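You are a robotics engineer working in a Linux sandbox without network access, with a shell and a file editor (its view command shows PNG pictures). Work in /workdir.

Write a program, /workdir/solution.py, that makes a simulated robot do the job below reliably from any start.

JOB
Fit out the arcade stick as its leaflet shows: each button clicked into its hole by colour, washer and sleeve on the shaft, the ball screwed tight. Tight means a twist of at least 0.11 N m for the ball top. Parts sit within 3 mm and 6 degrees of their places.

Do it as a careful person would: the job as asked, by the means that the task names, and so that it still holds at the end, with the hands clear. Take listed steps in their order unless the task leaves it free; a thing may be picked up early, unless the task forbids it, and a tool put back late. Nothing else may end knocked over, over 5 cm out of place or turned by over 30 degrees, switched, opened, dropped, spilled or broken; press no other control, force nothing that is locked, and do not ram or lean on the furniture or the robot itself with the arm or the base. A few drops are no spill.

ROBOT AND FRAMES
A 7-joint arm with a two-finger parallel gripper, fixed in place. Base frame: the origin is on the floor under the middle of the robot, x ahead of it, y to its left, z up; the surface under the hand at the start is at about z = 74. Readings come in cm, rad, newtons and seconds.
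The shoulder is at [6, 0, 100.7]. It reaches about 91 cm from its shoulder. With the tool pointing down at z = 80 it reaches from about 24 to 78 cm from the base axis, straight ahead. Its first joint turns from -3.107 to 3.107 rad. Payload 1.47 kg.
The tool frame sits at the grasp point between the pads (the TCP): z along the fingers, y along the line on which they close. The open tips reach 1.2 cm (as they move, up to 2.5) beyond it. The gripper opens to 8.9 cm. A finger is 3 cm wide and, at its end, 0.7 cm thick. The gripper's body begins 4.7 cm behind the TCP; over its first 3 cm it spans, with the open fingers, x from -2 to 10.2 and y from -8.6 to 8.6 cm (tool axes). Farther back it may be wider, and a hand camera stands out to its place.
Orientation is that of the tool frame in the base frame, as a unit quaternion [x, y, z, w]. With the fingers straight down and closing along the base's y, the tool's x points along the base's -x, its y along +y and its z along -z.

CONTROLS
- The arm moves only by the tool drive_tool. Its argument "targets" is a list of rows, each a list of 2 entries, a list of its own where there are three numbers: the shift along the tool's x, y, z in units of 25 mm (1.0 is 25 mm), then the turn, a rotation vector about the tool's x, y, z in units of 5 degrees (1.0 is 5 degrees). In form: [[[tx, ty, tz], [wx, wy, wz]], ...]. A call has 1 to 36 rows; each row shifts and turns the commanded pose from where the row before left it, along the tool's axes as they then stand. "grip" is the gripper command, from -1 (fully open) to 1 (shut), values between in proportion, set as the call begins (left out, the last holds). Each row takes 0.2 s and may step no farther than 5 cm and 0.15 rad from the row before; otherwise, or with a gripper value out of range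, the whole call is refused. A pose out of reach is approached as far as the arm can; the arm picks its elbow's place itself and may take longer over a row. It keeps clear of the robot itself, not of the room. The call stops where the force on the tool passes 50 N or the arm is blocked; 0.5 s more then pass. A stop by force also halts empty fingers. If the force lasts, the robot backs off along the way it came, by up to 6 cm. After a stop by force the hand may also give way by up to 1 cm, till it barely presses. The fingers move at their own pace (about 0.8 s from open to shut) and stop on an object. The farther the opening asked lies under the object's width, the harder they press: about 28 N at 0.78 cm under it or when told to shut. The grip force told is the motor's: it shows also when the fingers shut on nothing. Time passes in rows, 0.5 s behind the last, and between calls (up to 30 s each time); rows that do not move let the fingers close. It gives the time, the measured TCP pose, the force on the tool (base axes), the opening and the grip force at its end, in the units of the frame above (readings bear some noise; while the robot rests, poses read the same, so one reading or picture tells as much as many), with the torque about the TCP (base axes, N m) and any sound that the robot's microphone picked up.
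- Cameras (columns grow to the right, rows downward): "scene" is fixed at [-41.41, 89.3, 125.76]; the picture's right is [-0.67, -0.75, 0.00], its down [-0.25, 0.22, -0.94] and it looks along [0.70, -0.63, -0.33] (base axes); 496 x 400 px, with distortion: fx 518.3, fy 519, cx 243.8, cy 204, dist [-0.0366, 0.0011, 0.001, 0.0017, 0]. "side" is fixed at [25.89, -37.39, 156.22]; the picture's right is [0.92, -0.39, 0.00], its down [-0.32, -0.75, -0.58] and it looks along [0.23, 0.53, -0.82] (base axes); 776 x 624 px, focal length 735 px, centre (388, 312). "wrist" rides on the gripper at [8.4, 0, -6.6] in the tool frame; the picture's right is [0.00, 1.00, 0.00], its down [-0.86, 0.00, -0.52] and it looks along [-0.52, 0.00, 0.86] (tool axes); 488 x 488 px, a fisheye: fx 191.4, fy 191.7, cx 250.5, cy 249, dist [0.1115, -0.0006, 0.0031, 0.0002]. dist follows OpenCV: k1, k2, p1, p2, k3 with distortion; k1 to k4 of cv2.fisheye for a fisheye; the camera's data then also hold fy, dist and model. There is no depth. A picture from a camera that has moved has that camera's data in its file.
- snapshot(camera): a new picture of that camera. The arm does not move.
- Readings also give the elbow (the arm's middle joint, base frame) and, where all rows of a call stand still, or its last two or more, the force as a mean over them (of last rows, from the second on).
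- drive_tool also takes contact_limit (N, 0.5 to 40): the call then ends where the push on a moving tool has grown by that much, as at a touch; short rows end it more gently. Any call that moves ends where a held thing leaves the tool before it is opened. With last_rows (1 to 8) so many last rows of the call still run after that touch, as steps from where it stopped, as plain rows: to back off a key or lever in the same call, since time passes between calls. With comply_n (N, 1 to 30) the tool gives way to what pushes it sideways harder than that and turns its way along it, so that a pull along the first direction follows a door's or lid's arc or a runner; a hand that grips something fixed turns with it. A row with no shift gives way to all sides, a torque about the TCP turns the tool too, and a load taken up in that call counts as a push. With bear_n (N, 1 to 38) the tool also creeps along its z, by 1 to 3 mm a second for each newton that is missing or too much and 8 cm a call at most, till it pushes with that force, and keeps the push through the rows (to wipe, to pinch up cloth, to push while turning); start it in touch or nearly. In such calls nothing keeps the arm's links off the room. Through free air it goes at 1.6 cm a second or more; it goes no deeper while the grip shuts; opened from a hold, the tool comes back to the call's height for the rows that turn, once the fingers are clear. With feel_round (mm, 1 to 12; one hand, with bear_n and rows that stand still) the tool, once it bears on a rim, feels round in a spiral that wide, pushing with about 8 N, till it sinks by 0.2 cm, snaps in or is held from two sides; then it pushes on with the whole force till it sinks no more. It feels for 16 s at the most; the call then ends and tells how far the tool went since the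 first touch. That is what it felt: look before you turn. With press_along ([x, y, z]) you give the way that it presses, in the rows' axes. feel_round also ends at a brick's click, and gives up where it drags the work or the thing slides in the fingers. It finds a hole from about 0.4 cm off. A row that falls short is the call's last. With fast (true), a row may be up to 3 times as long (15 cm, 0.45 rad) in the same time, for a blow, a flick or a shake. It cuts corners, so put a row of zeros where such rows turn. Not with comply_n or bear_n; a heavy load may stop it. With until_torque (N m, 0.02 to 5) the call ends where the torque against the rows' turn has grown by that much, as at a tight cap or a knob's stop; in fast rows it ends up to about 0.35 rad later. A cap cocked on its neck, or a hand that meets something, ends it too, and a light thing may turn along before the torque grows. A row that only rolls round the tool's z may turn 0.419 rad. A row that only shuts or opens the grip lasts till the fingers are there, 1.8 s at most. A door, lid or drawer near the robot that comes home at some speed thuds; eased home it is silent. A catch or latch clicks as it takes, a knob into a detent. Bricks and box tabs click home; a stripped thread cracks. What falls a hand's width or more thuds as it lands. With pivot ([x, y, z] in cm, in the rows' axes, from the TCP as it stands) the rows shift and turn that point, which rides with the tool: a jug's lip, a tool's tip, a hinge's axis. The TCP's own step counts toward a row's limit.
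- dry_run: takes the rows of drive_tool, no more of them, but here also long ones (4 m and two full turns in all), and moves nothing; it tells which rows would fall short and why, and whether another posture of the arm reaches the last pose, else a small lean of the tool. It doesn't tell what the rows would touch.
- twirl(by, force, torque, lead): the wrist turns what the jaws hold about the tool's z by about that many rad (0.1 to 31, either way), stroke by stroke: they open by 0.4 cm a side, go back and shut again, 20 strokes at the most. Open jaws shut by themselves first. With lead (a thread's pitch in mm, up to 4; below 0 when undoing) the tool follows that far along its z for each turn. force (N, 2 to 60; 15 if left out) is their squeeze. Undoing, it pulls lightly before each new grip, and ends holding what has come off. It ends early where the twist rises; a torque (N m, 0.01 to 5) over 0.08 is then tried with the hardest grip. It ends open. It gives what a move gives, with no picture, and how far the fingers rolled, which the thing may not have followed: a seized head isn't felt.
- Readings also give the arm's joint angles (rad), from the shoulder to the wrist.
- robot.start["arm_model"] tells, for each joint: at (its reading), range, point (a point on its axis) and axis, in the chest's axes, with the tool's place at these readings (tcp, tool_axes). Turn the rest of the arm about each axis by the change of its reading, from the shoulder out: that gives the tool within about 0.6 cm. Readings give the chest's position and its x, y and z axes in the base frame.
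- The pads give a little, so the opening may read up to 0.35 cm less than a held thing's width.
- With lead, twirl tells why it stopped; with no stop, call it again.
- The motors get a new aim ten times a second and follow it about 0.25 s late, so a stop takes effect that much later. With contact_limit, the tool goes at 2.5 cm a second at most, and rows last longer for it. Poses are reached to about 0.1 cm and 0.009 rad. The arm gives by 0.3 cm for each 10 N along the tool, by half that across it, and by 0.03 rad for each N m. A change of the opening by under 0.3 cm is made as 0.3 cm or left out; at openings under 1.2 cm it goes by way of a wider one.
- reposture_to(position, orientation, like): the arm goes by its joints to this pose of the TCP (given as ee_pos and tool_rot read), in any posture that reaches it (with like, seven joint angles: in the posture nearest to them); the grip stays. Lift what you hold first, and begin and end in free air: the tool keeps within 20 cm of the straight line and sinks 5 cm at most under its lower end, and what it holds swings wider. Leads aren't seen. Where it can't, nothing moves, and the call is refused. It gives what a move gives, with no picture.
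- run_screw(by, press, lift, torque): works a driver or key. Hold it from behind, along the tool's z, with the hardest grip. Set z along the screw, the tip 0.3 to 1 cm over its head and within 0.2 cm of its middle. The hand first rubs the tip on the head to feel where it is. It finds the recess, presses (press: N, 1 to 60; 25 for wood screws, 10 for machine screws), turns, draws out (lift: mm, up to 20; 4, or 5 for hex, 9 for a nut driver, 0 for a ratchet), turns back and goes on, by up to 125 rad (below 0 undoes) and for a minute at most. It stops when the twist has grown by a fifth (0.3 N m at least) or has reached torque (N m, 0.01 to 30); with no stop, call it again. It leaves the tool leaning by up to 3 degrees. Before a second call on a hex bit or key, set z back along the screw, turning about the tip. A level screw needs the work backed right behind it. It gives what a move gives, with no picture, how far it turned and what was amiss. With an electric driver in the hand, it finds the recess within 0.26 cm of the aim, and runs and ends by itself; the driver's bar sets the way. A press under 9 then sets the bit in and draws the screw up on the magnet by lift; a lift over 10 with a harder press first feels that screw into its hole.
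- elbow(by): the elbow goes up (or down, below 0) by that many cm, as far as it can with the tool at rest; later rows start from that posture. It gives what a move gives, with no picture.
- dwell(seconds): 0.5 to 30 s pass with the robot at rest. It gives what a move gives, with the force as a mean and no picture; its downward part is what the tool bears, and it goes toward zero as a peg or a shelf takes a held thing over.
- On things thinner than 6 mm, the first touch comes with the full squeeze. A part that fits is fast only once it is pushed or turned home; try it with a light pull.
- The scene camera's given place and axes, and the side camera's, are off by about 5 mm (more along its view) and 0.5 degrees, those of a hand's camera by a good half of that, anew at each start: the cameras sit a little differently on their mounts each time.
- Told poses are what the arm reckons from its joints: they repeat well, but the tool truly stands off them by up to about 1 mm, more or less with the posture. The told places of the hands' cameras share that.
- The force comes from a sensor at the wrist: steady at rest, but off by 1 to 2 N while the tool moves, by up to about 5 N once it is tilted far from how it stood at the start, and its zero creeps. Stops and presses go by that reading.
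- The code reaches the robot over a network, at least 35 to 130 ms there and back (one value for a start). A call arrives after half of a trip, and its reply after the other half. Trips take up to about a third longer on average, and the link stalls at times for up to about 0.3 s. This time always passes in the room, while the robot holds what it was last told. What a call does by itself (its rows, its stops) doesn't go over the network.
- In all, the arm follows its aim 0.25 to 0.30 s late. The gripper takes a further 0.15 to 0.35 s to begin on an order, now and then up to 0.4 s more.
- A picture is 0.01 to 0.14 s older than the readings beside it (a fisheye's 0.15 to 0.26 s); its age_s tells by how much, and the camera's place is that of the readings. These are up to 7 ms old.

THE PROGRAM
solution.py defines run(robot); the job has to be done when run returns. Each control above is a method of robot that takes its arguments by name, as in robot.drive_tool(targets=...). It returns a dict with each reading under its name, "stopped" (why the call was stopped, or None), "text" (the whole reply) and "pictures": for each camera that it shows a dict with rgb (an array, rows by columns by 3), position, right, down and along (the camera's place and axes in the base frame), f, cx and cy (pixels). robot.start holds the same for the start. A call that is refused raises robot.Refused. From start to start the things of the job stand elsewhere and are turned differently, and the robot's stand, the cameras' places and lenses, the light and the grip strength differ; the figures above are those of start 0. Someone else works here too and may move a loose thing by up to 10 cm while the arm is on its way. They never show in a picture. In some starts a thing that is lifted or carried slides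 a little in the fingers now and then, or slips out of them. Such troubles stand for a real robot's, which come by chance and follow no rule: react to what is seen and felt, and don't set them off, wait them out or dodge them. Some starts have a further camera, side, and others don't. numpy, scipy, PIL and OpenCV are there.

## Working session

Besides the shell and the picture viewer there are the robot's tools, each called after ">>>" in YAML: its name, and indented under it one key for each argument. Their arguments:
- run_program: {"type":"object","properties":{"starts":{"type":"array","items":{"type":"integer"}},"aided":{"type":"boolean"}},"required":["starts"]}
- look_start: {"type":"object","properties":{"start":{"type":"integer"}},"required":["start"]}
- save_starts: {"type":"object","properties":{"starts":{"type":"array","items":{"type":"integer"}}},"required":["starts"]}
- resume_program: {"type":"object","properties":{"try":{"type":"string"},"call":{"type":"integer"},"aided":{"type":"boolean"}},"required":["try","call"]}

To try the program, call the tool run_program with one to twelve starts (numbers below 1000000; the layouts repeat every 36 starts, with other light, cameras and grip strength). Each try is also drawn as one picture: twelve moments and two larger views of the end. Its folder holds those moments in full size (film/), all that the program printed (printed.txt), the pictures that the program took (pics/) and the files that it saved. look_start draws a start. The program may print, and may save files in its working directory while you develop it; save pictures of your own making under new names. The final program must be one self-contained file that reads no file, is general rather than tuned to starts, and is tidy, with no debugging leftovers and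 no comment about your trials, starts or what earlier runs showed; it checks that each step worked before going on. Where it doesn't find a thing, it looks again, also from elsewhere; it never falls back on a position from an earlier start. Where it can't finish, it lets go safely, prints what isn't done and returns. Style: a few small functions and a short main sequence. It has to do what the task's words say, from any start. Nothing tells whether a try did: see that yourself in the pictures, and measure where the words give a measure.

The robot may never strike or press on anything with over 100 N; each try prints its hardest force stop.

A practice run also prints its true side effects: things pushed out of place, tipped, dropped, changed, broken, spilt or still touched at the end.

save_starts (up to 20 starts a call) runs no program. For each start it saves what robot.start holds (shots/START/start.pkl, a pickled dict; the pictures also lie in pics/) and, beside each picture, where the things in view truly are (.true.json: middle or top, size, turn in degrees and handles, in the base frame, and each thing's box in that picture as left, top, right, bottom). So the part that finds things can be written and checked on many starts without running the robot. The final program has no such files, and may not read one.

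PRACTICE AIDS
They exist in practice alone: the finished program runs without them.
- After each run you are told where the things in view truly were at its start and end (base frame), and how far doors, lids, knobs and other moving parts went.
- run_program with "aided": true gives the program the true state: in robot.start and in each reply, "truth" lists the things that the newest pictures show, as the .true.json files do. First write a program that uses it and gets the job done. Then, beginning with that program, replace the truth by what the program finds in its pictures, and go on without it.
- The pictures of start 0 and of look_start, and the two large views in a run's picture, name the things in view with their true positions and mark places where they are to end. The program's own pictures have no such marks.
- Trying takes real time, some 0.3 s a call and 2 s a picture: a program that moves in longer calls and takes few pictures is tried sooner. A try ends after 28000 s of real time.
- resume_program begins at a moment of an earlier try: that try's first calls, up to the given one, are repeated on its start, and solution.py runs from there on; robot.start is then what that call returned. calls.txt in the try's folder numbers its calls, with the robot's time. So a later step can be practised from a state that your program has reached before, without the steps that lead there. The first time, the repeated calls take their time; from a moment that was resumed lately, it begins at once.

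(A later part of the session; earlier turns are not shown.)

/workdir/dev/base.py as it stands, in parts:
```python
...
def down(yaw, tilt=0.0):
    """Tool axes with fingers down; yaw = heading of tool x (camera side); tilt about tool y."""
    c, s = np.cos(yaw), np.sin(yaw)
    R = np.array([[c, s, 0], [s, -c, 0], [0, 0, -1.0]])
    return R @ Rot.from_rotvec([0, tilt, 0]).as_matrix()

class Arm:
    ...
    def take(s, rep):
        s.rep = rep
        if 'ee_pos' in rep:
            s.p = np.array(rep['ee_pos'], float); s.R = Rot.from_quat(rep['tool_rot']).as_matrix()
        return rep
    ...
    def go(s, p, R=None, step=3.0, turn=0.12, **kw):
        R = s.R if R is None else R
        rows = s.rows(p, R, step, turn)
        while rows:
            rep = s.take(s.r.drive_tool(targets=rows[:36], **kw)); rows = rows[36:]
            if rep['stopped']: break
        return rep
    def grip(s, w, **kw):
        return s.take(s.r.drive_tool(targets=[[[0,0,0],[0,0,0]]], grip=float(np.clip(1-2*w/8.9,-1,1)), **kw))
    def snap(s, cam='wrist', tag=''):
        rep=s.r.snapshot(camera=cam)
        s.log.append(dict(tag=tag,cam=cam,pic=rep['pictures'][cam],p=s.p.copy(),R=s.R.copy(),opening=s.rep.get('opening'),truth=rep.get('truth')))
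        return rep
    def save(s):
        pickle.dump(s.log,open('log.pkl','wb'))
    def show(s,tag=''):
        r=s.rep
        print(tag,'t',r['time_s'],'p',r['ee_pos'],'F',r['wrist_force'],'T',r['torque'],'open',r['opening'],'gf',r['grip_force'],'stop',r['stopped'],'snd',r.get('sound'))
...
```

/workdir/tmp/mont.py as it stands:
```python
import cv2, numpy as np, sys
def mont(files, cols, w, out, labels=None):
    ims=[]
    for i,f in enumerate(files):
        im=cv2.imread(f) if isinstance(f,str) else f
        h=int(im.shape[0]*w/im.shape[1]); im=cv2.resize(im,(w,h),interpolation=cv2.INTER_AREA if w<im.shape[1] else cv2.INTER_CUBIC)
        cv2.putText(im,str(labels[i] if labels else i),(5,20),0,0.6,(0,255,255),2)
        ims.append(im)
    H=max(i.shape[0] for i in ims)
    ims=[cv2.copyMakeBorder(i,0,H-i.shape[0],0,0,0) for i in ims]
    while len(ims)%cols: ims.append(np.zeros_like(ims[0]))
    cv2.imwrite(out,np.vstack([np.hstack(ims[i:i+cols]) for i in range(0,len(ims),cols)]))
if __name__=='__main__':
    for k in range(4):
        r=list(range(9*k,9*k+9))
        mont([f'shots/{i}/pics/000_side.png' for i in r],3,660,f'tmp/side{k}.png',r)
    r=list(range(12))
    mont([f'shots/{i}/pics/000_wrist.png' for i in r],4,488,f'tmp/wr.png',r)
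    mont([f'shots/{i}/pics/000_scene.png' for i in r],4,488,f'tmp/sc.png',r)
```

```bash
cd /workdir; ls runs/003_start0 runs/003_start0/pics | head -70 | tr '\n' ' '; cut -c1-260 runs/003_start0/printed.txt | head -75; head -20 runs/003_start0/calls.txt | cut -c1-200
```

```text
runs/003_start0: calls.txt film film.png log.pkl pics printed.txt solution.py  runs/003_start0/pics: 000_scene.json 000_scene.png 000_side.json 000_side.png 000_wrist.json 000_wrist.png 002_wrist.json 002_wrist.png 006_wrist.json 006_wrist.png 009_wrist.json 009_wrist.png 011_wrist.json 011_wrist.png 013_wrist.json 013_wrist.png 016_wrist.json 016_wrist.png 018_wrist.json 018_wrist.png 020_wrist.json 020_wrist.png 023_wrist.json 023_wrist.png 025_wrist.json 025_wrist.png 027_wrist.json 027_wrist.png 032_wrist.json 032_wrist.png 038_wrist.json 038_wrist.png 044_wrist.json 044_wrist.png 050_wrist.json 050_wrist.png 056_wrist.json 056_wrist.png 062_wrist.json 062_wrist.png 068_wrist.json 068_wrist.png 077_wrist.json 077_wrist.png 079_wrist.json 079_wrist.png 082_wrist.json 082_wrist.png 084_wrist.json 084_wrist.png 086_wrist.json 086_wrist.png [{'name': 'arcade stick case', 'centre': [51.1, 18.4, 78.7], 'size': [30.0, 20.0, 9.4], 'yaw': -97.0, 'tilt': 0, 'foot_top_z': [74.0, 83.4]}, {'name': 'dust washer', 'centre': [49.2, 42.0, 75.3], 'size': [3.8, 3.6, 0.2], 'yaw': -90.0, 'tilt': 0, 'foot_top_z': 
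1.5622007846832275
time_s: 2.6
ee_pos: [50.07, 17.98, 95.03]
tool_rot: [-0.001, 1.0, 0.0, -0.001]
wrist_force: [0.1, -0.2, 0.0]
torque: [0.02, 0.01, -0.01]
opening: 8.88
grip_force: 0.1
joint angles: [0.67, 0.04, -0.286, 2.046, 0.014, 1.058, -2.766]
elbow: [11.79, 2.69, 129.79]
joints allow a turn about the tool's z of: [5.76, -0.175]
chest position: [0.0, -0.02, 100.7]
chest axes: [[1.0, 0.0, 0.0], [0.0, 1.0, 0.0], [0.0, 0.0, 1.0]]
['stopped', 'text', 'time_s', 'ee_pos', 'tool_rot', 'wrist_force', 'torque', 'opening', 'grip_force', 'joint angles', 'elbow', "joints allow a turn about the tool's z of", 'chest position', 'chest axes', 'truth', 'pictures'] []
1.3711676597595215
taken
['stopped', 'text', 'taken', 'truth', 'pictures']
would fall short: row 2 (row 2: the arm is stretched; short by 12.8 cm and 0.262 rad; no clear posture reaches the last pose from here)
{'stopped': None, 'text': 'would fall short: row 2 (row 2: the arm is stretched; short by 12.8 cm and 0.262 rad; no clear posture reaches the last pose from here)', 'would fall short': 'row 2 (row 2: the arm is stretched; short by 12.8 cm and 0.262 rad; no cle
180 t 4.2 p [50.01, 16.01, 88.03] F [0.2, 0.0, 0.1] T [0.0, 0.03, 0.0] open 8.88 gf 0.2 stop None snd None
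[0.634, 0.11, -0.29, 2.18, 0.042, 0.859, -2.824]
135 t 6.3 p [50.0, 15.97, 88.01] F [-0.2, 0.2, 0.1] T [-0.03, -0.02, 0.0] open 8.88 gf 0.0 stop None snd None
[0.656, 0.11, -0.314, 2.182, 0.045, 0.857, -2.039]
90 t 8.5 p [49.97, 16.01, 87.98] F [-0.2, 0.0, 0.0] T [-0.01, -0.03, 0.0] open 8.88 gf 0.0 stop None snd None
[0.681, 0.106, -0.337, 2.189, 0.045, 0.848, -1.251]
45 t 10.7 p [49.97, 16.02, 88.03] F [-0.1, -0.3, 0.0] T [0.04, -0.01, 0.01] open 8.88 gf 0.0 stop None snd None
[0.705, 0.108, -0.36, 2.185, 0.045, 0.853, -0.468]
90 t 12.8 p [50.03, 16.03, 88.03] F [-0.2, 0.0, -0.1] T [0.0, -0.03, 0.0] open 8.88 gf 0.1 stop None snd None
[0.639, 0.11, -0.295, 2.178, 0.044, 0.859, -1.26]
135 t 14.9 p [49.97, 15.96, 88.03] F [0.1, 0.0, 0.0] T [0.01, 0.01, -0.01] open 8.88 gf 0.0 stop None snd None
[0.579, 0.106, -0.234, 2.182, 0.031, 0.857, -2.03]
180 t 17.1 p [50.0, 15.98, 88.0] F [-0.2, 0.0, 0.0] T [0.0, -0.02, 0.0] open 8.88 gf 0.0 stop None snd None
[0.52, 0.105, -0.176, 2.185, 0.031, 0.852, -2.813]
225 t 19.6 p [50.02, 15.99, 88.05] F [0.0, -0.1, -0.1] T [0.01, -0.01, 0.0] open 8.88 gf 0.0 stop None snd None
[-0.976, 0.62, 1.468, 2.133, -0.723, 1.068, -3.06]
270 t 21.2 p [49.99, 15.98, 87.98] F [-0.5, -0.2, -0.1] T [0.03, -0.07, 0.0] open 8.88 gf 0.0 stop None snd None
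[-0.785, 1.787, 2.009, 2.058, -1.562, 2.051, -3.063]
grip 8.9 t 28.8 p [35.03, 8.07, 77.96] F [-0.2, -0.1, 0.3] T [0.02, -0.04, 0.0] open 8.88 gf 0.2 stop None snd None
touch t 31.8 p [35.06, 8.03, 75.26] F [-0.2, -0.7, 1.2] T [0.04, -0.01, 0.02] open 8.88 gf 0.6 stop stopped in row 12: the force on the tool changed by as much as was asked; the commanded pose now lies on the row's line, as far along as the tool got snd None
dwell t 32.9 p [35.05, 8.03, 75.27] F [-0.2, 0.0, 0.4] T [0.02, -0.01, 0.01] open 8.88 gf 0.0 stop None snd None
up t 33.8 p [34.99, 8.03, 77.95] F [0.0, -0.2, -0.2] T [0.02, 0.0, 0.0] open 8.88 gf 0.0 stop None snd None
grip 6 t 35.2 p [34.91, 7.94, 77.93] F [-0.1, -0.1, -0.1] T [0.02, -0.01, 0.0] open 6.0 gf 0.2 stop None snd None
touch t 37.6 p [34.98, 8.01, 76.14] F [-0.1, -0.5, 0.9] T [0.02, 0.0, 0.02] open 6.0 gf 0.0 stop stopped in row 8: the force on the tool changed by as much as was asked; the commanded pose now lies on the row's line, as far along as the tool got snd None
dwell t 38.7 p [34.98, 8.02, 76.14] F [-0.2, -0.4, 0.6] T [0.03, -0.01, 0.02] open 6.0 gf 0.0 stop None snd None
up t 39.5 p [35.06, 8.09, 78.02] F [0.2, -0.1, -0.4] T [0.02, 0.02, 0.0] open 6.0 gf 0.0 stop None snd None
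grip 4.5 t 41.0 p [35.08, 8.04, 78.02] F [0.0, 0.1, 0.0] T [-0.02, -0.01, 0.0] open 4.48 gf 0.0 stop None snd None
touch t 43.2 p [34.99, 7.98, 76.37] F [0.2, -0.3, 0.8] T [-0.01, 0.04, 0.01] open 4.48 gf 0.1 stop stopped in row 8: the force on the tool changed by as much as was asked; the commanded pose now lies on the row's line, as far along as the tool got snd None
dwell t 44.4 p [34.99, 7.99, 76.37] F [0.1, -0.2, 0.7] T [-0.01, 0.02, 0.01] open 4.48 gf 0.2 stop None snd None
up t 45.2 p [34.98, 8.03, 78.02] F [-0.3, -0.2, -0.3] T [0.02, -0.04, 0.01] open 4.48 gf 0.0 stop None snd None
grip 3.3 t 46.5 p [35.02, 8.02, 78.02] F [-0.2, 0.0, 0.1] T [0.0, -0.03, 0.0] open 3.28 gf 0.0 stop None snd None
touch t 48.6 p [35.06, 8.04, 76.5] F [0.3, -0.1, 0.5] T [0.0, 0.02, 0.01] open 3.28 gf 0.0 stop stopped in row 7: the force on the tool changed by as much as was asked; the commanded pose now lies on the row's line, as far along as the tool got snd None
dwell t 49.7 p [35.05, 8.04, 76.5] F [0.2, -0.1, 0.4] T [0.0, 0.0, 0.01] open 3.28 gf 0.0 stop None snd None
up t 50.6 p [34.97, 7.93, 78.0] F [0.6, -0.3, 0.1] T [0.05, 0.08, 0.01] open 3.28 gf 0.0 stop None snd None
grip 2.7 t 51.8 p [34.97, 7.93, 77.98] F [-0.1, -0.1, 0.1] T [0.02, -0.01, 0.0] open 2.68 gf 0.0 stop None snd None
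touch t 54.0 p [35.0, 8.0, 76.52] F [0.0, -0.4, 0.9] T [0.01, -0.02, 0.01] open 2.68 gf 0.2 stop stopped in row 7: the force on the tool changed by as much as was asked; the commanded pose now lies on the row's line, as far along as the tool got snd None
dwell t 55.1 p [34.99, 8.01, 76.52] F [0.2, -0.3, 0.7] T [0.02, 0.01, 0.0] open 2.68 gf 0.1 stop None snd None
up t 55.9 p [34.93, 8.01, 78.03] F [0.0, -0.1, 0.0] T [0.01, -0.01, 0.0] open 2.68 gf 0.0 stop None snd None
grip 1.4 t 57.2 p [35.0, 7.95, 78.01] F [-0.2, -0.2, -0.1] T [0.03, -0.03, 0.0] open 1.4 gf 0.0 stop None snd None
touch t 59.3 p [35.03, 8.04, 76.54] F [0.3, -0.2, 0.4] T [0.01, 0.03, 0.01] open 1.4 gf 0.0 stop stopped in row 7: the force on the tool changed by as much as was asked; the commanded pose now lies on the row's line, as far along as the tool got snd None
dwell t 60.4 p [35.02, 8.04, 76.54] F [0.3, -0.2, 0.2] T [0.02, 0.04, 0.01] open 1.4 gf 0.0 stop None snd None
up t 61.3 p [35.0, 8.06, 77.97] F [0.0, -0.2, -0.2] T [0.02, -0.01, 0.01] open 1.4 gf 0.0 stop None snd None
grip 0 t 62.5 p [35.0, 8.06, 77.95] F [-0.1, 0.0, -0.2] T [0.0, -0.01, 0.01] open 0.0 gf 22.6 stop None snd None
touch t 64.7 p [35.01, 7.98, 76.45] F [-0.1, 0.1, 0.7] T [-0.01, 0.0, 0.01] open 0.0 gf 22.6 stop stopped in row 7: the force on the tool changed by as much as was asked; the commanded pose now lies on the row's line, as far along as the tool got snd None
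dwell t 65.8 p [35.0, 7.99, 76.45] F [-0.1, -0.1, 0.3] T [0.0, 0.0, 0.02] open 0.0 gf 22.5 stop None snd None
up t 66.7 p [35.0, 8.02, 77.98] F [-0.1, -0.1, -0.1] T [0.0, -0.02, 0.01] open 0.0 gf 22.5 stop None snd None
1 2.6 s drive_tool
2 2.7 s snapshot
3 2.8 s dry_run
4 2.9 s dry_run
5 4.2 s drive_tool
6 4.3 s snapshot
7 6.3 s drive_tool
8 6.4 s snapshot
9 8.5 s drive_tool
10 8.6 s snapshot
11 10.7 s drive_tool
12 10.7 s snapshot
13 12.8 s drive_tool
14 12.9 s snapshot
15 14.9 s drive_tool
16 15.0 s snapshot
17 17.1 s drive_tool
18 17.2 s snapshot
19 19.6 s drive_tool
20 19.7 s snapshot
```

```bash
cd /workdir; python3 - <<'E'
import sys; sys.path.insert(0,'tmp')
from mont import mont
d='runs/003_start0/pics/'
mont([d+f'{i:03d}_wrist.png' for i in (2,13,27,50,68,77)],3,640,'tmp/a.png',(2,13,27,50,68,77))
E
```

```text
(no output)
```

View /workdir/tmp/a.png

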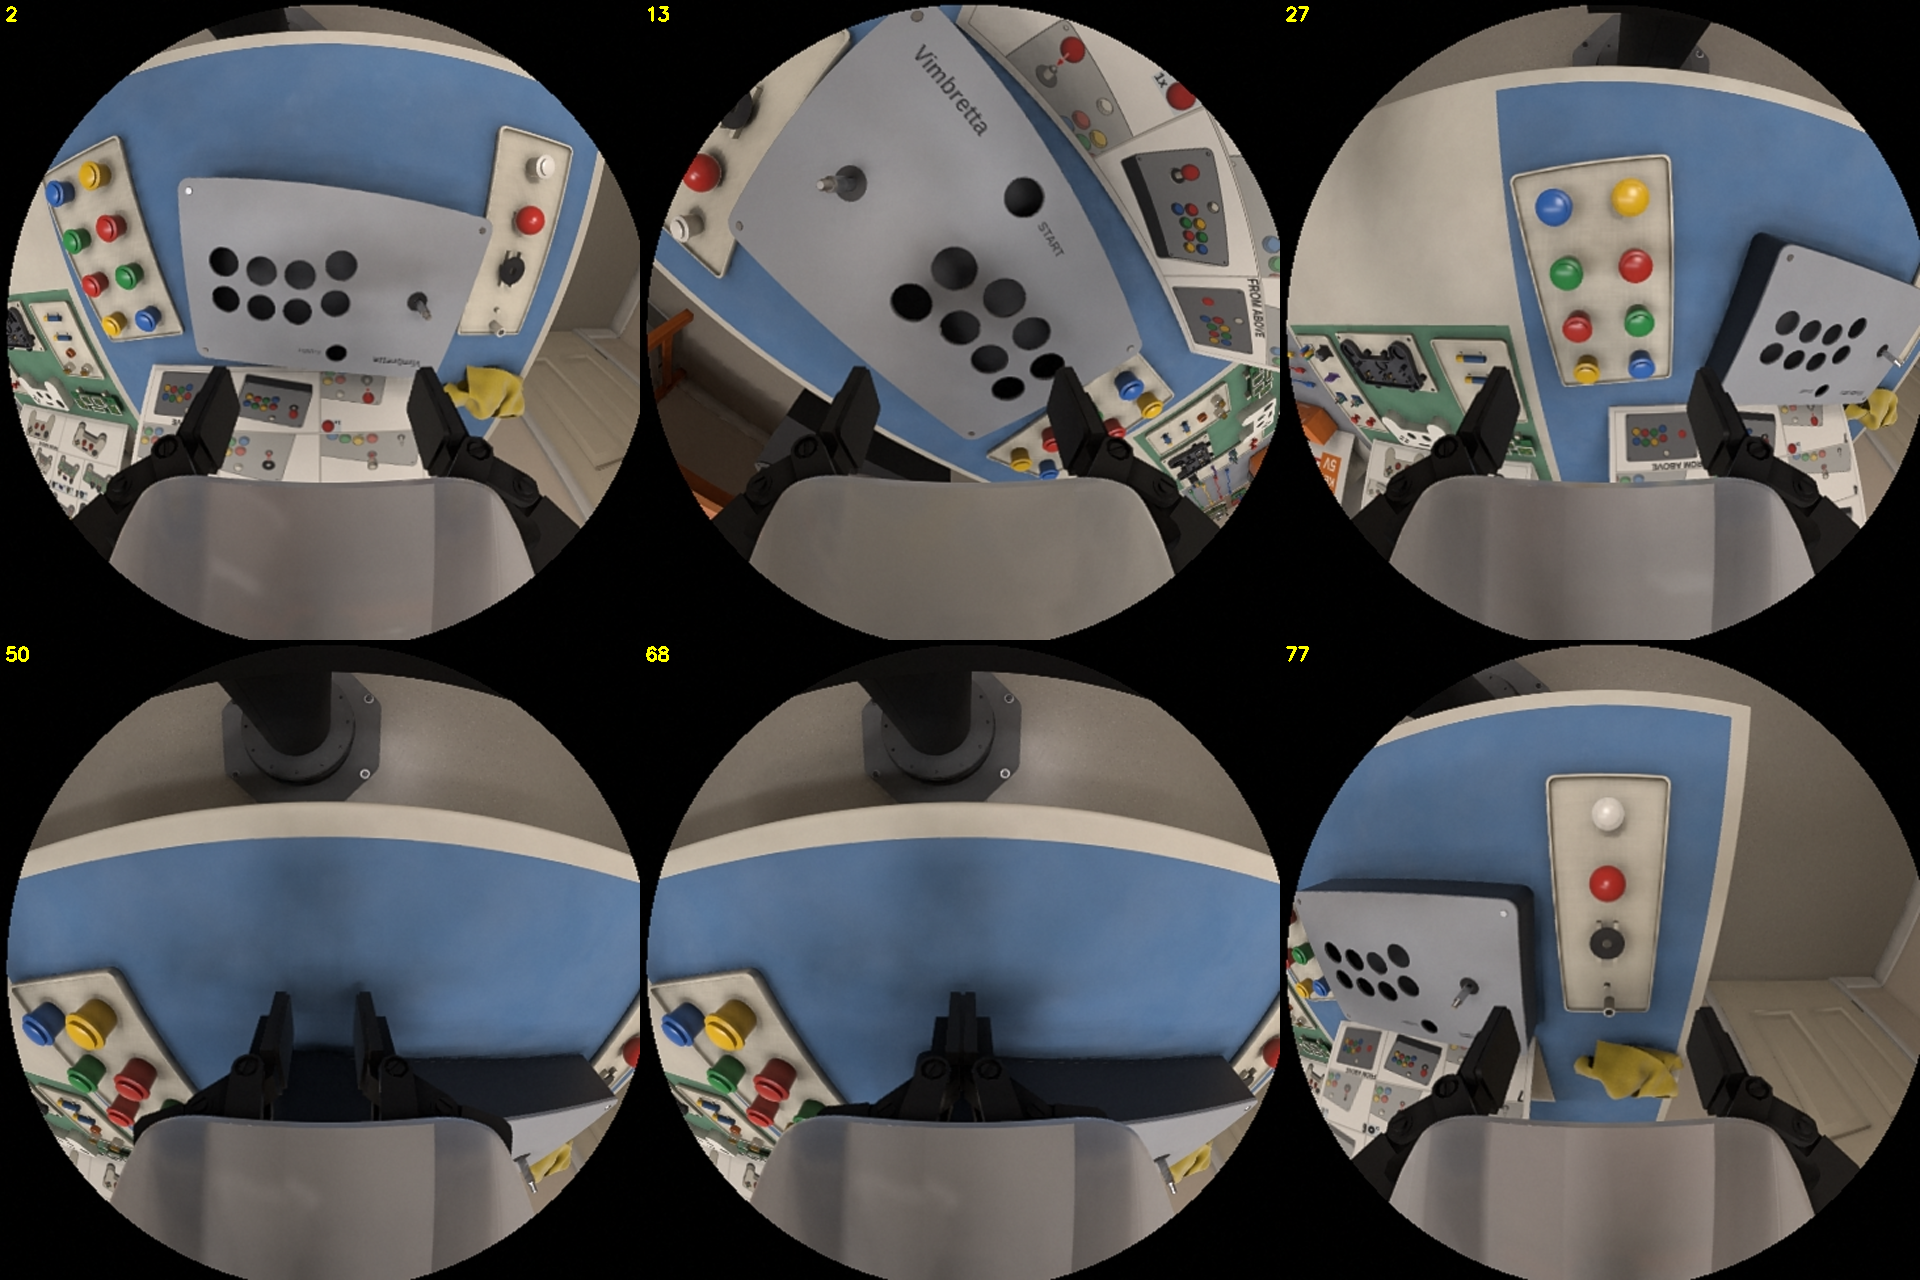

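```bash
cd /workdir; python3 - <<'E'
import sys; sys.path.insert(0,'tmp')
from mont import mont
import cv2
d='runs/003_start0/pics/'
L=lambda i:cv2.imread(d+f'{i:03d}_wrist.png')
ims=[L(79)[170:290,190:310],L(82)[170:290,190:310],L(84)[170:290,190:310],L(86)[170:290,190:310],L(50)[250:370,10:130],L(13)[90:190,100:200],L(50)[250:370,190:310],L(68)[250:370,190:310]]
mont(ims,4,400,'tmp/a.png')
E
```

```text
(no output)
```

View /workdir/tmp/a.png

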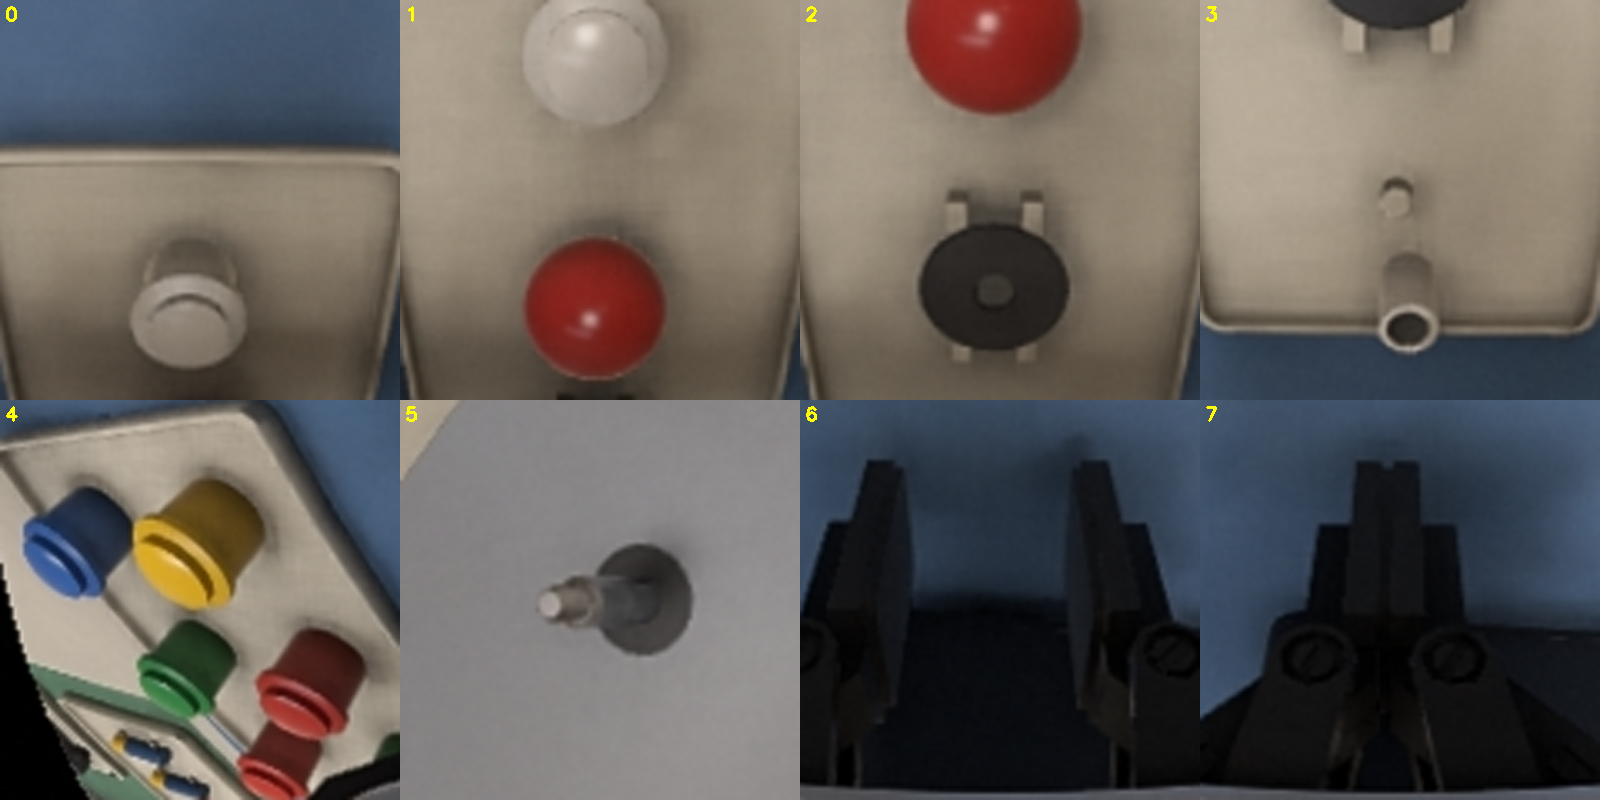

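```bash
cd /workdir; cat > dev/vis0.py <<'E'
import numpy as np, cv2, pickle
from scipy.spatial.transform import Rotation as Rot
from scipy.optimize import least_squares
from scipy.ndimage import map_coordinates, gaussian_filter1d
class View:
    def __init__(s,pic):
        s.pic=pic; s.rgb=pic['rgb'].astype(np.float32)
        s.C0=np.array(pic['position'],float); M=np.array([pic['right'],pic['down'],pic['along']],float)
        u,_,vt=np.linalg.svd(M); s.M0=u@vt
        s.f=np.array([pic['f'],pic['fy']]); s.c=np.array([pic['cx'],pic['cy']]); s.k=np.array(pic['dist']); s.set(np.zeros(6))
    def set(s,d):
        s.C=s.C0+d[:3]@s.M0; s.M=Rot.from_rotvec(d[3:6]).as_matrix()@s.M0; return s
    def project(s,P):
        q=(np.asarray(P)-s.C)@s.M.T; r=np.maximum(np.hypot(q[...,0],q[...,1]),1e-9); t=np.arctan2(r,q[...,2]); t2=t*t
        td=t*(1+t2*(s.k[0]+t2*(s.k[1]+t2*(s.k[2]+t2*s.k[3]))))
        return q[...,:2]*(td/r)[...,None]*s.f+s.c
    def ray(s,px):
        m=(np.asarray(px,float)-s.c)/s.f; td=np.maximum(np.linalg.norm(m,axis=-1),1e-9); t=td.copy()
        for _ in range(12):
            t2=t*t; t=td/(1+t2*(s.k[0]+t2*(s.k[1]+t2*(s.k[2]+t2*s.k[3]))))*0.7+0.3*t
        return np.concatenate([m*(np.sin(t)/td)[...,None],np.cos(t)[...,None]],-1)@s.M
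    def hit(s,px,z):
        d=s.ray(px); return s.C+d*((z-s.C[2])/d[...,2])[...,None]
    def ortho(s,c,z,half,res):
        g=np.arange(-half,half,res); X,Y=np.meshgrid(g+c[0],-g+c[1]); uv=s.project(np.stack([X,Y,np.full_like(X,z)],-1)).astype(np.float32)
        return cv2.remap(s.rgb,uv[...,0],uv[...,1],cv2.INTER_CUBIC)
def circle(c,r,n=48):
    a=np.linspace(0,2*np.pi,n,endpoint=False); return np.array(c)+r*np.stack([np.cos(a),np.sin(a),0*a],-1)
def edges(img,uv,reach,sign):
    t=np.roll(uv,-1,0)-np.roll(uv,1,0); n=np.stack([t[:,1],-t[:,0]],-1); n/=np.linalg.norm(n,axis=1)[:,None]
    if np.sum(n*(uv-uv.mean(0)))<0: n=-n
    s=np.arange(-reach,reach+.01,0.25); q=uv[:,None]+n[:,None]*s[None,:,None]
    pr=map_coordinates(img,[q[...,1],q[...,0]],order=3)
    g=sign*gaussian_filter1d(pr,2.5,axis=1,order=1,mode='nearest')*4
    i=np.clip(g.argmax(1),1,len(s)-2); k=np.arange(len(uv)); a,b,c=g[k,i-1],g[k,i],g[k,i+1]
    o=s[i]+0.25*np.clip(0.5*(a-c)/np.minimum(a-2*b+c,-1e-6),-1,1)
    return uv+n*o[:,None],n,b
E
cat > tmp/t1.py <<'E'
import sys; sys.path[:0]=['dev','tmp']
from vis0 import *
from mont import mont
L=pickle.load(open('runs/003_start0/log.pkl','rb'))
V=[View(l['pic']) for l in L if l['tag'].startswith('case') or l['tag']=='']
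mont([np.clip(V[i].ortho([51.1,18.4],z,18,0.1),0,255).astype(np.uint8)[...,::-1].copy() for z in (79,80) for i in (0,1,4)],3,360,'tmp/a.png')
for z in (79,79.5,80):
  for v in (V[0],V[1],V[4]):
    g=v.ortho([51.1,18.4],z,18,0.1).mean(-1)
    n,lab,st,ce=cv2.connectedComponentsWithStats((g<75).astype(np.uint8))
    o=[(round(51.1-18+c[0]*.1,2),round(18.4+18-c[1]*.1,2),round(2*np.sqrt(s[4]/np.pi)*.1,2)) for s,c in zip(st,ce) if 300<s[4]<900 and abs(s[2]-s[3])<5]
    print(z,np.array(sorted(o,key=lambda x:x[1])[:3]).tolist())
E
python3 tmp/t1.py
```

```text
79 [[51.86, 7.43, 2.91], [47.98, 7.92, 2.9], [52.92, 11.06, 2.91]]
79 [[51.82, 7.58, 2.95], [47.98, 8.08, 2.92], [66.42, 8.46, 3.27]]
79 [[47.13, 8.4, 2.96], [52.06, 11.52, 2.97], [48.19, 11.98, 2.97]]
79.5 [[51.64, 7.67, 2.85], [47.84, 8.15, 2.83], [52.67, 11.21, 2.84]]
79.5 [[51.49, 7.85, 2.86], [47.77, 8.34, 2.83], [65.6, 8.71, 3.16]]
79.5 [[55.41, 1.57, 2.12], [47.41, 8.84, 2.86], [52.19, 11.85, 2.87]]
80 [[51.41, 7.9, 2.79], [47.69, 8.38, 2.77], [52.42, 11.36, 2.78]]
80 [[51.17, 8.11, 2.76], [47.56, 8.59, 2.73], [52.13, 11.5, 2.76]]
80 [[55.43, 2.23, 2.07], [47.68, 9.26, 2.77], [52.3, 12.19, 2.77]]
```

View /workdir/tmp/a.png

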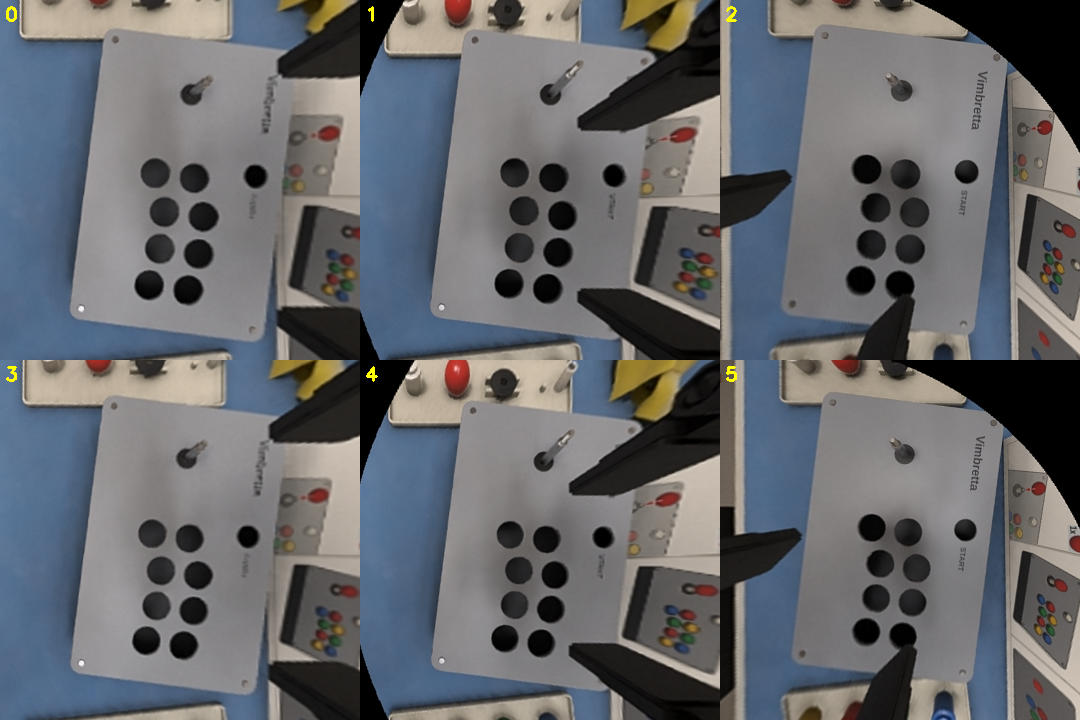

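```bash
cd /workdir; cat > tmp/t2.py <<'E'
import sys; sys.path[:0]=['dev','tmp']
from vis0 import *
np.set_printoptions(precision=3,suppress=True,linewidth=150)
L=pickle.load(open('runs/003_start0/log.pkl','rb'))
V=[View(l['pic']) for l in L if l['tag'].startswith('case') or l['tag']=='']
px=np.array([[155,173],[164,211],[159,248],[149,285],[194,178],[203,216],[199,253],[188,290],[255,176],[191,93]])
H=np.c_[51.1-18+px[:,0]*.1,18.4+18-px[:,1]*.1]; rad=np.array([1.47]*8+[1.15,1.1])
d=np.zeros(6); z=79.
# coarse association
obs=[]
for vi,v in enumerate(V):
    g=v.ortho([51.1,18.4],z,18,0.1).mean(-1)
    n,lab,st,ce=cv2.connectedComponentsWithStats((g<75).astype(np.uint8))
    o=np.array([(51.1-18+c[0]*.1,18.4+18-c[1]*.1,z) for s,c in zip(st,ce) if 300<s[4]<900 and abs(s[2]-s[3])<5])
    for hi,h in enumerate(H[:9]):
        e=np.linalg.norm(o[:,:2]-h,axis=1)
        if e.min()<1.6: obs.append((vi,hi,v.project(o[e.argmin()])))
def f(x):
    for v in V: v.set(x[:6])
    return np.concatenate([V[vi].project([*x[7+2*hi:9+2*hi],x[6]])-u for vi,hi,u in obs]+[x[2:3]*10])
r=least_squares(f,np.r_[d,z,H.ravel()],loss='soft_l1'); x=r.x; print(x[:7],np.std(r.fun))
x=np.r_[x,rad]
for it in range(3):
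    for v in V: v.set(x[:6])
    E=[]
    for vi,v in enumerate(V):
        for hi in range(10):
            P=circle([*x[7+2*hi:9+2*hi],x[6]],x[27+hi]); uv=v.project(P)
            e,n,g=edges(v.rgb.mean(-1),uv,3 if it==0 else 1.5,1); ok=g>10
            if hi<9 and ok.mean()<.9: continue
            E.append((vi,hi,e,n,ok))
    def f(x):
        for v in V: v.set(x[:6])
        return np.concatenate([np.sum((V[vi].project(circle([*x[7+2*hi:9+2*hi],x[6]],x[27+hi]))-e)*n,1)[ok] for vi,hi,e,n,ok in E]+[x[2:3]*10])
    r=least_squares(f,x,loss='cauchy',f_scale=.3); x=r.x; print(x[:7],np.median(abs(r.fun))*1.48,x[27:])
Hc=x[7:27].reshape(-1,2)-[51.1,18.4]
a=np.arctan2(*(Hc[1]-Hc[2])[::-1]); a=np.arctan2(*((Hc[2]-Hc[1])+(Hc[6]-Hc[5]))[::-1]); print(np.degrees(a))
print(Hc@np.array([[np.cos(a),-np.sin(a)],[np.sin(a),np.cos(a)]]))
# per view shift
for vi,v in enumerate(V):
    def g(t):
        return np.concatenate([np.sum((v.project(circle([*x[7+2*hi:9+2*hi],x[6]],x[27+hi])+t)-e)*n,1)[ok] for vj,hi,e,n,ok in E if vj==vi])
    v.set(x[:6]); r=least_squares(g,np.zeros(3),loss='cauchy',f_scale=.3); print(vi,r.x,np.median(abs(r.fun))*1.48)
np.save('tmp/x0.npy',x)
E
python3 tmp/t2.py
```

```text
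[ 0.219 -0.497 -0.001  0.001 -0.006 -0.005 78.617] 0.2341262741342481
[ 0.269 -0.42  -0.005 -0.    -0.003 -0.011 78.721] 0.29024449149295695 [1.468 1.478 1.472 1.457 1.469 1.469 1.461 1.452 1.16  0.785]
[ 0.266 -0.423 -0.004 -0.    -0.003 -0.011 78.717] 0.27020688063606174 [  1.469   1.479   1.473   1.458   1.47    1.47    1.461   1.454   1.164 735.643]
[ 0.266 -0.423 -0.004 -0.    -0.003 -0.01  78.717] 0.2705804515464541 [   1.469    1.479    1.473    1.459    1.47     1.47     1.461    1.454    1.164 1359.841]
-97.7329383168001
[[  -0.745   -2.978]
 [   2.97    -1.592]
 [   6.698   -1.588]
 [  10.398   -2.181]
 [  -0.749    0.947]
 [   2.974    2.321]
 [   6.69     2.317]
 [  10.398    1.726]
 [  -1.738    7.011]
 [1777.397  -47.85 ]]
0 [-0.01  -0.016  0.025] 0.15593869858643097
1 [ 0.013  0.016 -0.052] 0.18263831229624625
2 [0.014 0.001 0.001] 0.19139566904803537
3 [0.001 0.008 0.036] 0.1861801290437723
4 [-0.003  0.019  0.037] 0.22407003383479163
5 [-0.005  0.032  0.02 ] 0.19646599366037742
6 [ 0.005 -0.035 -0.016] 0.16278229635048785
7 [ 0.01   0.039 -0.01 ] 0.1938118007509937
8 [ 0.02   0.009 -0.06 ] 0.22018815251229046
9 [ 0.003 -0.029  0.03 ] 0.23146738440088485
```

```bash
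cd /workdir; cat > tmp/t3.py <<'E'
import sys; sys.path[:0]=['dev','tmp']
from vis0 import *
from mont import mont
np.set_printoptions(precision=3,suppress=True,linewidth=150)
L=pickle.load(open('runs/003_start0/log.pkl','rb')); x=np.load('tmp/x0.npy')
W={l['tag']:View(l['pic']).set(x[:6]) for l in L}
def persp(v,P,half,n=400):
    # virtual level view: vertical plane through P facing the camera
    d=np.array(P)-v.C; d/=np.linalg.norm(d); r=np.cross(d,[0,0,1]); r/=np.linalg.norm(r); u=np.cross(r,d)
    g=np.linspace(-half,half,n); Q=np.array(P)+g[None,:,None]*r-g[:,None,None]*u
    uv=v.project(Q).astype(np.float32); im=np.clip(cv2.remap(v.rgb,uv[...,0],uv[...,1],cv2.INTER_CUBIC)*1.3,0,255).astype(np.uint8)[...,::-1].copy()
    def pr(X):
        e=X-v.C; e=v.C+e*(((np.array(P)-v.C)@d)/(e@d))[:,None]-P
        return np.c_[(e@r+half)/(2*half)*(n-1),(half-e@u)/(2*half)*(n-1)]
    return im,pr
def draw(v,P,half,prof):
    im,pr=persp(v,np.array(P)+[0,0,np.mean([p[1] for p in prof])],half)
    for r,h in prof:
        for q in pr(circle(np.array(P)+[0,0,h],r,40)): cv2.circle(im,(int(q[0]*4),int(q[1]*4)),4,(255,255,0),-1,cv2.LINE_AA,2)
    return im
b=[(1.48,0),(1.65,2.0),(1.65,2.35),(1.25,2.75)]
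w=[(1.18,0),(1.35,2.0),(1.35,2.35),(0.98,2.75)]
c,s=np.cos(np.radians(-97.7)),np.sin(np.radians(-97.7)); sh=np.array([51.1-8.8*c+.3*s,18.4-8.8*s-.3*c,78.7]); print(sh)
S=[(1.1,0),(.45,3.0),(.3,4.6)]
ims=[draw(W['open3.3'],[37,-8.7,74.4],2.6,b),draw(W['open3.3'],[43.4,-8,74.4],2.6,b),draw(W['lever36.4'],[36.4,42,74.4],2.6,w),draw(W['lever57.6'],[57.6,42.3,74.4],2.,[(.7,0),(.7,2.4),(.5,2.4)]),
 draw(W['case180'],sh,3,S),draw(W['case225'],sh,3,S),draw(W['case90'],sh,3,S),draw(W['lever49.2'],[49.2,42,75.2],2.6,[(1.8,.2),(.5,.2)])]
mont(ims,4,400,'tmp/a.png')
E
python3 tmp/t3.py
```

```text
[51.982 27.161 78.7  ]
```

View /workdir/tmp/a.png

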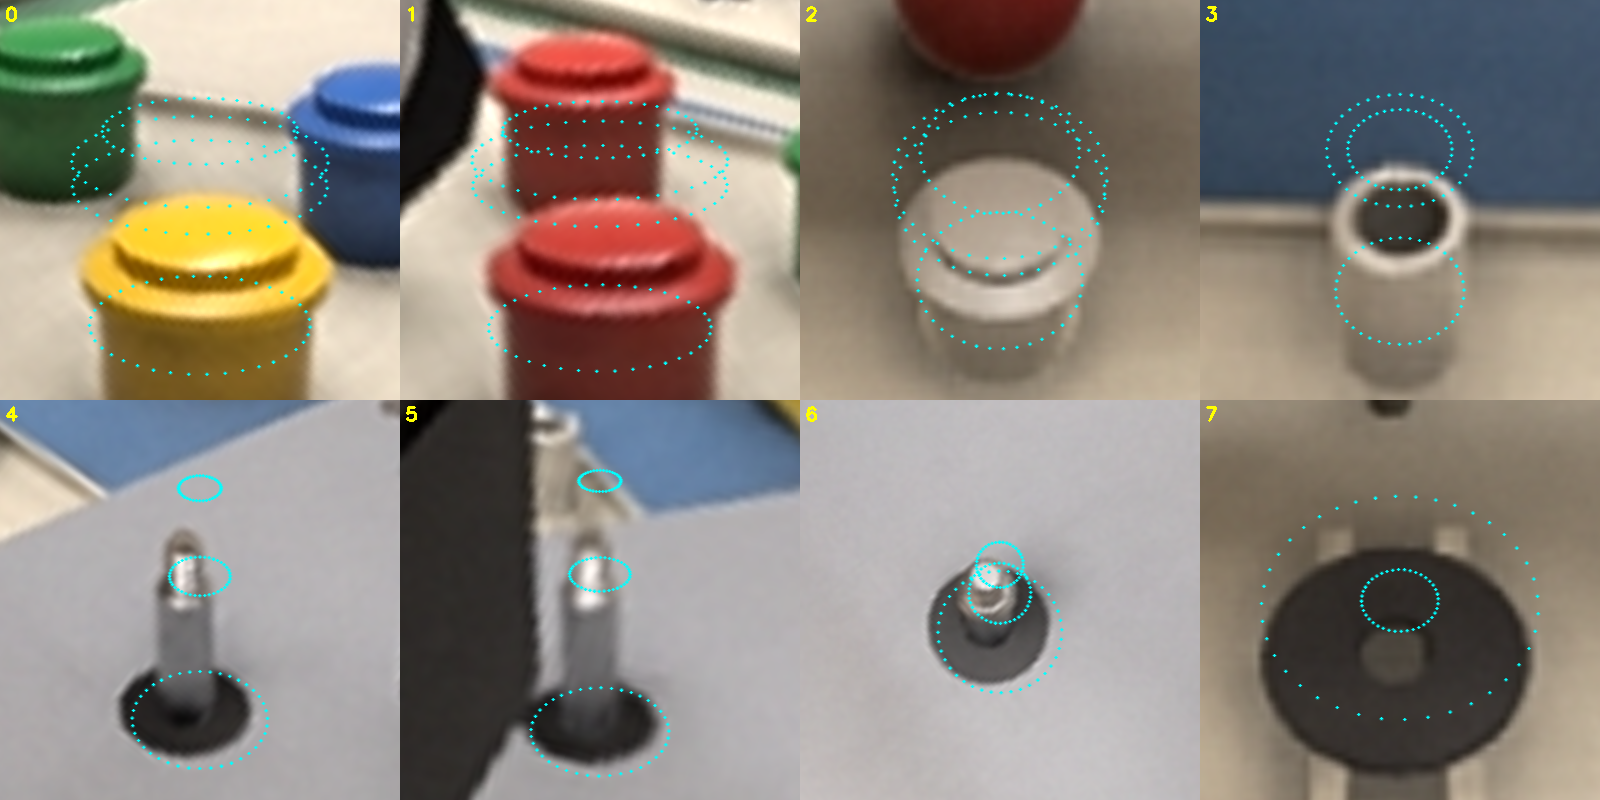

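```bash
cd /workdir; cat > dev/e2.py <<'E'
def run(robot):
    a=Arm(robot)
    az=np.arctan2(16,44)
    a.go([48,16,97],down(az+2.4))
    for dy,tilt in ((2.4,0),(2.4,-.35),(1.2,0),(0,0),(0,.4),(0,-.4),(-1.2,0),(-2.4,0),(-2.4,-.35)):
        R=down(az+dy,tilt); look=R@np.array([-.4,0,.92]); cam=np.array([50.5,17.,79.6])-look*19
        p=cam-R@np.array([8.4,0,-6.6]); a.go(p,R); a.show(f'{dy} {tilt}'); print(a.rep['joint angles']); a.snap(tag=f'case{dy}_{tilt}')
    a.go([50,24,88],down(az)); a.grip(0)
    for i in range(6):
        a.take(robot.drive_tool(targets=[[[0,0,0],[0,0,0]]])); print('zero',a.rep['ee_pos'],a.rep['tool_rot'])
    for i in range(6):
        a.go([50,24,88],down(az)); print('corr',a.rep['ee_pos'],a.rep['tool_rot'])
    for i in range(8):
        a.take(robot.drive_tool(targets=[[[0,0,.08],[0,0,0]]])); print('down',a.rep['ee_pos'],a.rep['tool_rot'])
    for i in range(8):
        a.take(robot.drive_tool(targets=[[[0,0.008,0],[0,0,0]]])); print('side',a.rep['ee_pos'],a.rep['tool_rot'])
    a.go([46,24,88]); a.go([46,24,84]); a.go([46,24,80],step=.2,contact_limit=3); a.show('panel'); a.go([46,24,88])
    a.go([52,27.3,88]); a.go([52,27.3,84],step=.2,contact_limit=3); a.show('shaft'); a.go([52,27.3,90]); a.grip(8.9)
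    for dy in (-2,-1,0,1,2):
        R=down(az+dy,.25); p=np.array([52,27.3,86.5])+2*R[:,0]; a.go(p,R); a.show(); a.snap(tag=f'shaft{dy}')
    a.go([50,24,95],down(az))
    a.save()
E
cat dev/base.py dev/e2.py > solution.py
```

```text
(no output)
```

>>> run_program:
  starts: [0]

```text
start 0: the program ran to its end; ended at 85 s after 68 calls; force stops 0; side effects: none; picture: runs/004_start0/film.png
truly, at the start (base frame, cm): arcade stick case middle [51.1, 18.4, 78.7], turned -97.0 degrees; dust washer middle [49.2, 42.0, 75.3], turned -90.0 degrees; shaft sleeve middle [57.6, 42.3, 75.6], turned -102.0 degrees; red arcade button middle [50.5, -14.0, 75.8], turned -83.0 degrees; yellow arcade button middle [37.0, -8.7, 75.8], turned -83.0 degrees; green arcade button middle [44.2, -14.7, 75.8], turned -83.0 degrees; blue arcade button middle [56.1, -6.5, 75.8], turned -83.0 degrees; blue arcade button middle [37.8, -15.5, 75.8], turned -83.0 degrees; green arcade button middle [49.7, -7.2, 75.8], turned -83.0 degrees; red arcade button middle [43.4, -8.0, 75.8], turned -83.0 degrees; yellow arcade button middle [56.9, -13.2, 75.8], turned -83.0 degrees; small white button middle [36.4, 42.0, 75.8], turned -90.0 degrees; ball top middle [42.6, 42.0, 76.0], turned -90.0 degrees; lever tray middle [46.0, 42.0, 74.6], turned -90.0 degrees
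truly, at the end (base frame, cm): arcade stick case middle [51.1, 18.4, 78.7], turned -97.0 degrees; dust washer middle [49.2, 42.0, 75.3], turned -90.0 degrees; shaft sleeve middle [57.6, 42.3, 75.6], turned -102.0 degrees; red arcade button middle [50.5, -14.0, 75.8], turned -83.0 degrees; yellow arcade button middle [37.0, -8.7, 75.8], turned -83.0 degrees; green arcade button middle [44.2, -14.7, 75.8], turned -83.0 degrees; blue arcade button middle [56.1, -6.5, 75.8], turned -83.0 degrees; blue arcade button middle [37.8, -15.5, 75.8], turned -83.0 degrees; green arcade button middle [49.7, -7.2, 75.8], turned -83.0 degrees; red arcade button middle [43.4, -8.0, 75.8], turned -83.0 degrees; yellow arcade button middle [56.9, -13.2, 75.8], turned -83.0 degrees; small white button middle [36.4, 42.0, 75.8], turned -90.0 degrees; ball top middle [42.6, 42.0, 76.0], turned -90.0 degrees; lever tray middle [46.0, 42.0, 74.6], turned -90.0 degrees; leaflet middle [74.7, 10.8, 87.3], turned -89.0 degrees; duster middle [70.5, 45.8, 76.1], its own corners [[67.3, 42.1, 74.1], [74.0, 36.9, 74.1], [65.4, 40.6, 74.1], [77.3, 49.4, 74.1]], 18% lying open

zero [50.05, 23.86, 87.97] [0.985, 0.175, 0.001, 0.002]
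zero [50.05, 23.86, 87.97] [0.985, 0.175, 0.001, 0.002]
zero [50.05, 23.86, 87.97] [0.985, 0.175, 0.001, 0.002]
zero [50.05, 23.86, 87.97] [0.985, 0.175, 0.001, 0.002]
zero [50.05, 23.86, 87.97] [0.985, 0.175, 0.001, 0.002]
corr [50.05, 24.02, 87.99] [0.985, 0.171, -0.001, -0.002]
corr [49.97, 23.96, 87.97] [0.985, 0.175, 0.001, 0.002]
corr [50.06, 24.05, 88.0] [0.985, 0.175, -0.001, -0.002]
corr [49.96, 24.0, 87.99] [0.985, 0.171, 0.001, 0.002]
corr [49.97, 24.01, 88.01] [0.985, 0.175, -0.001, -0.001]
corr [49.96, 23.99, 87.99] [0.985, 0.173, 0.0, 0.0]
down [49.98, 23.96, 87.78] [0.985, 0.174, -0.001, 0.0]
down [49.98, 23.98, 87.59] [0.985, 0.174, 0.0, 0.0]
down [50.0, 23.99, 87.39] [0.985, 0.174, 0.0, 0.0]
down [50.0, 23.98, 87.25] [0.985, 0.174, 0.0, 0.0]
down [50.05, 24.0, 87.01] [0.985, 0.174, 0.0, 0.0]
down [50.04, 23.99, 86.83] [0.985, 0.174, 0.0, 0.0]
down [50.03, 23.97, 86.6] [0.985, 0.174, 0.0, 0.0]
down [50.03, 23.97, 86.42] [0.985, 0.174, 0.0, 0.0]
side [50.03, 23.97, 86.4] [0.985, 0.174, 0.0, 0.0]
side [50.03, 23.97, 86.4] [0.985, 0.174, 0.0, 0.0]
side [50.03, 23.97, 86.4] [0.985, 0.174, 0.0, 0.0]
side [50.03, 23.97, 86.4] [0.985, 0.174, 0.0, 0.0]
side [50.03, 23.97, 86.4] [0.985, 0.174, 0.0, 0.0]
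side [50.13, 23.89, 86.42] [0.985, 0.174, 0.0, 0.0]
side [50.12, 23.9, 86.41] [0.985, 0.174, 0.0, 0.0]
side [50.04, 23.81, 86.41] [0.985, 0.174, 0.0, 0.0]
panel t 58.4 p [46.07, 24.02, 82.23] F [-0.1, -0.2, 0.0] T [0.02, -0.02, 0.01] open 0.0 gf 22.4 stop stopped in row 12: the force on the tool changed by as much as was asked; the commanded pose now lies on the row's line, as far along as the tool got snd None
shaft t 63.9 p [52.02, 27.27, 85.83] F [0.3, 0.0, 0.7] T [0.01, 0.0, 0.01] open 0.0 gf 22.3 stop stopped in row 13: the force on the tool changed by as much as was asked; the commanded pose now lies on the row's line, as far along as the tool got snd None
 t 70.8 p [51.92, 25.36, 87.03] F [0.0, 0.1, 0.1] T [-0.01, 0.0, 0.01] open 8.88 gf 0.1 stop None snd None
 t 73.5 p [53.48, 26.13, 86.91] F [-0.3, -0.3, 0.2] T [0.05, -0.04, 0.03] open 8.88 gf 0.0 stop None snd None
 t 76.1 p [53.86, 28.01, 87.08] F [0.1, -0.2, 0.0] T [0.03, 0.01, 0.03] open 8.88 gf 0.1 stop None snd None
 t 78.6 p [52.45, 29.15, 86.92] F [0.3, -0.3, -0.1] T [0.04, 0.04, 0.03] open 8.88 gf 0.0 stop None snd None
 t 81.2 p [50.59, 28.66, 87.01] F [0.2, 0.3, 0.0] T [-0.03, 0.02, 0.03] open 8.88 gf 0.1 stop None snd None
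```

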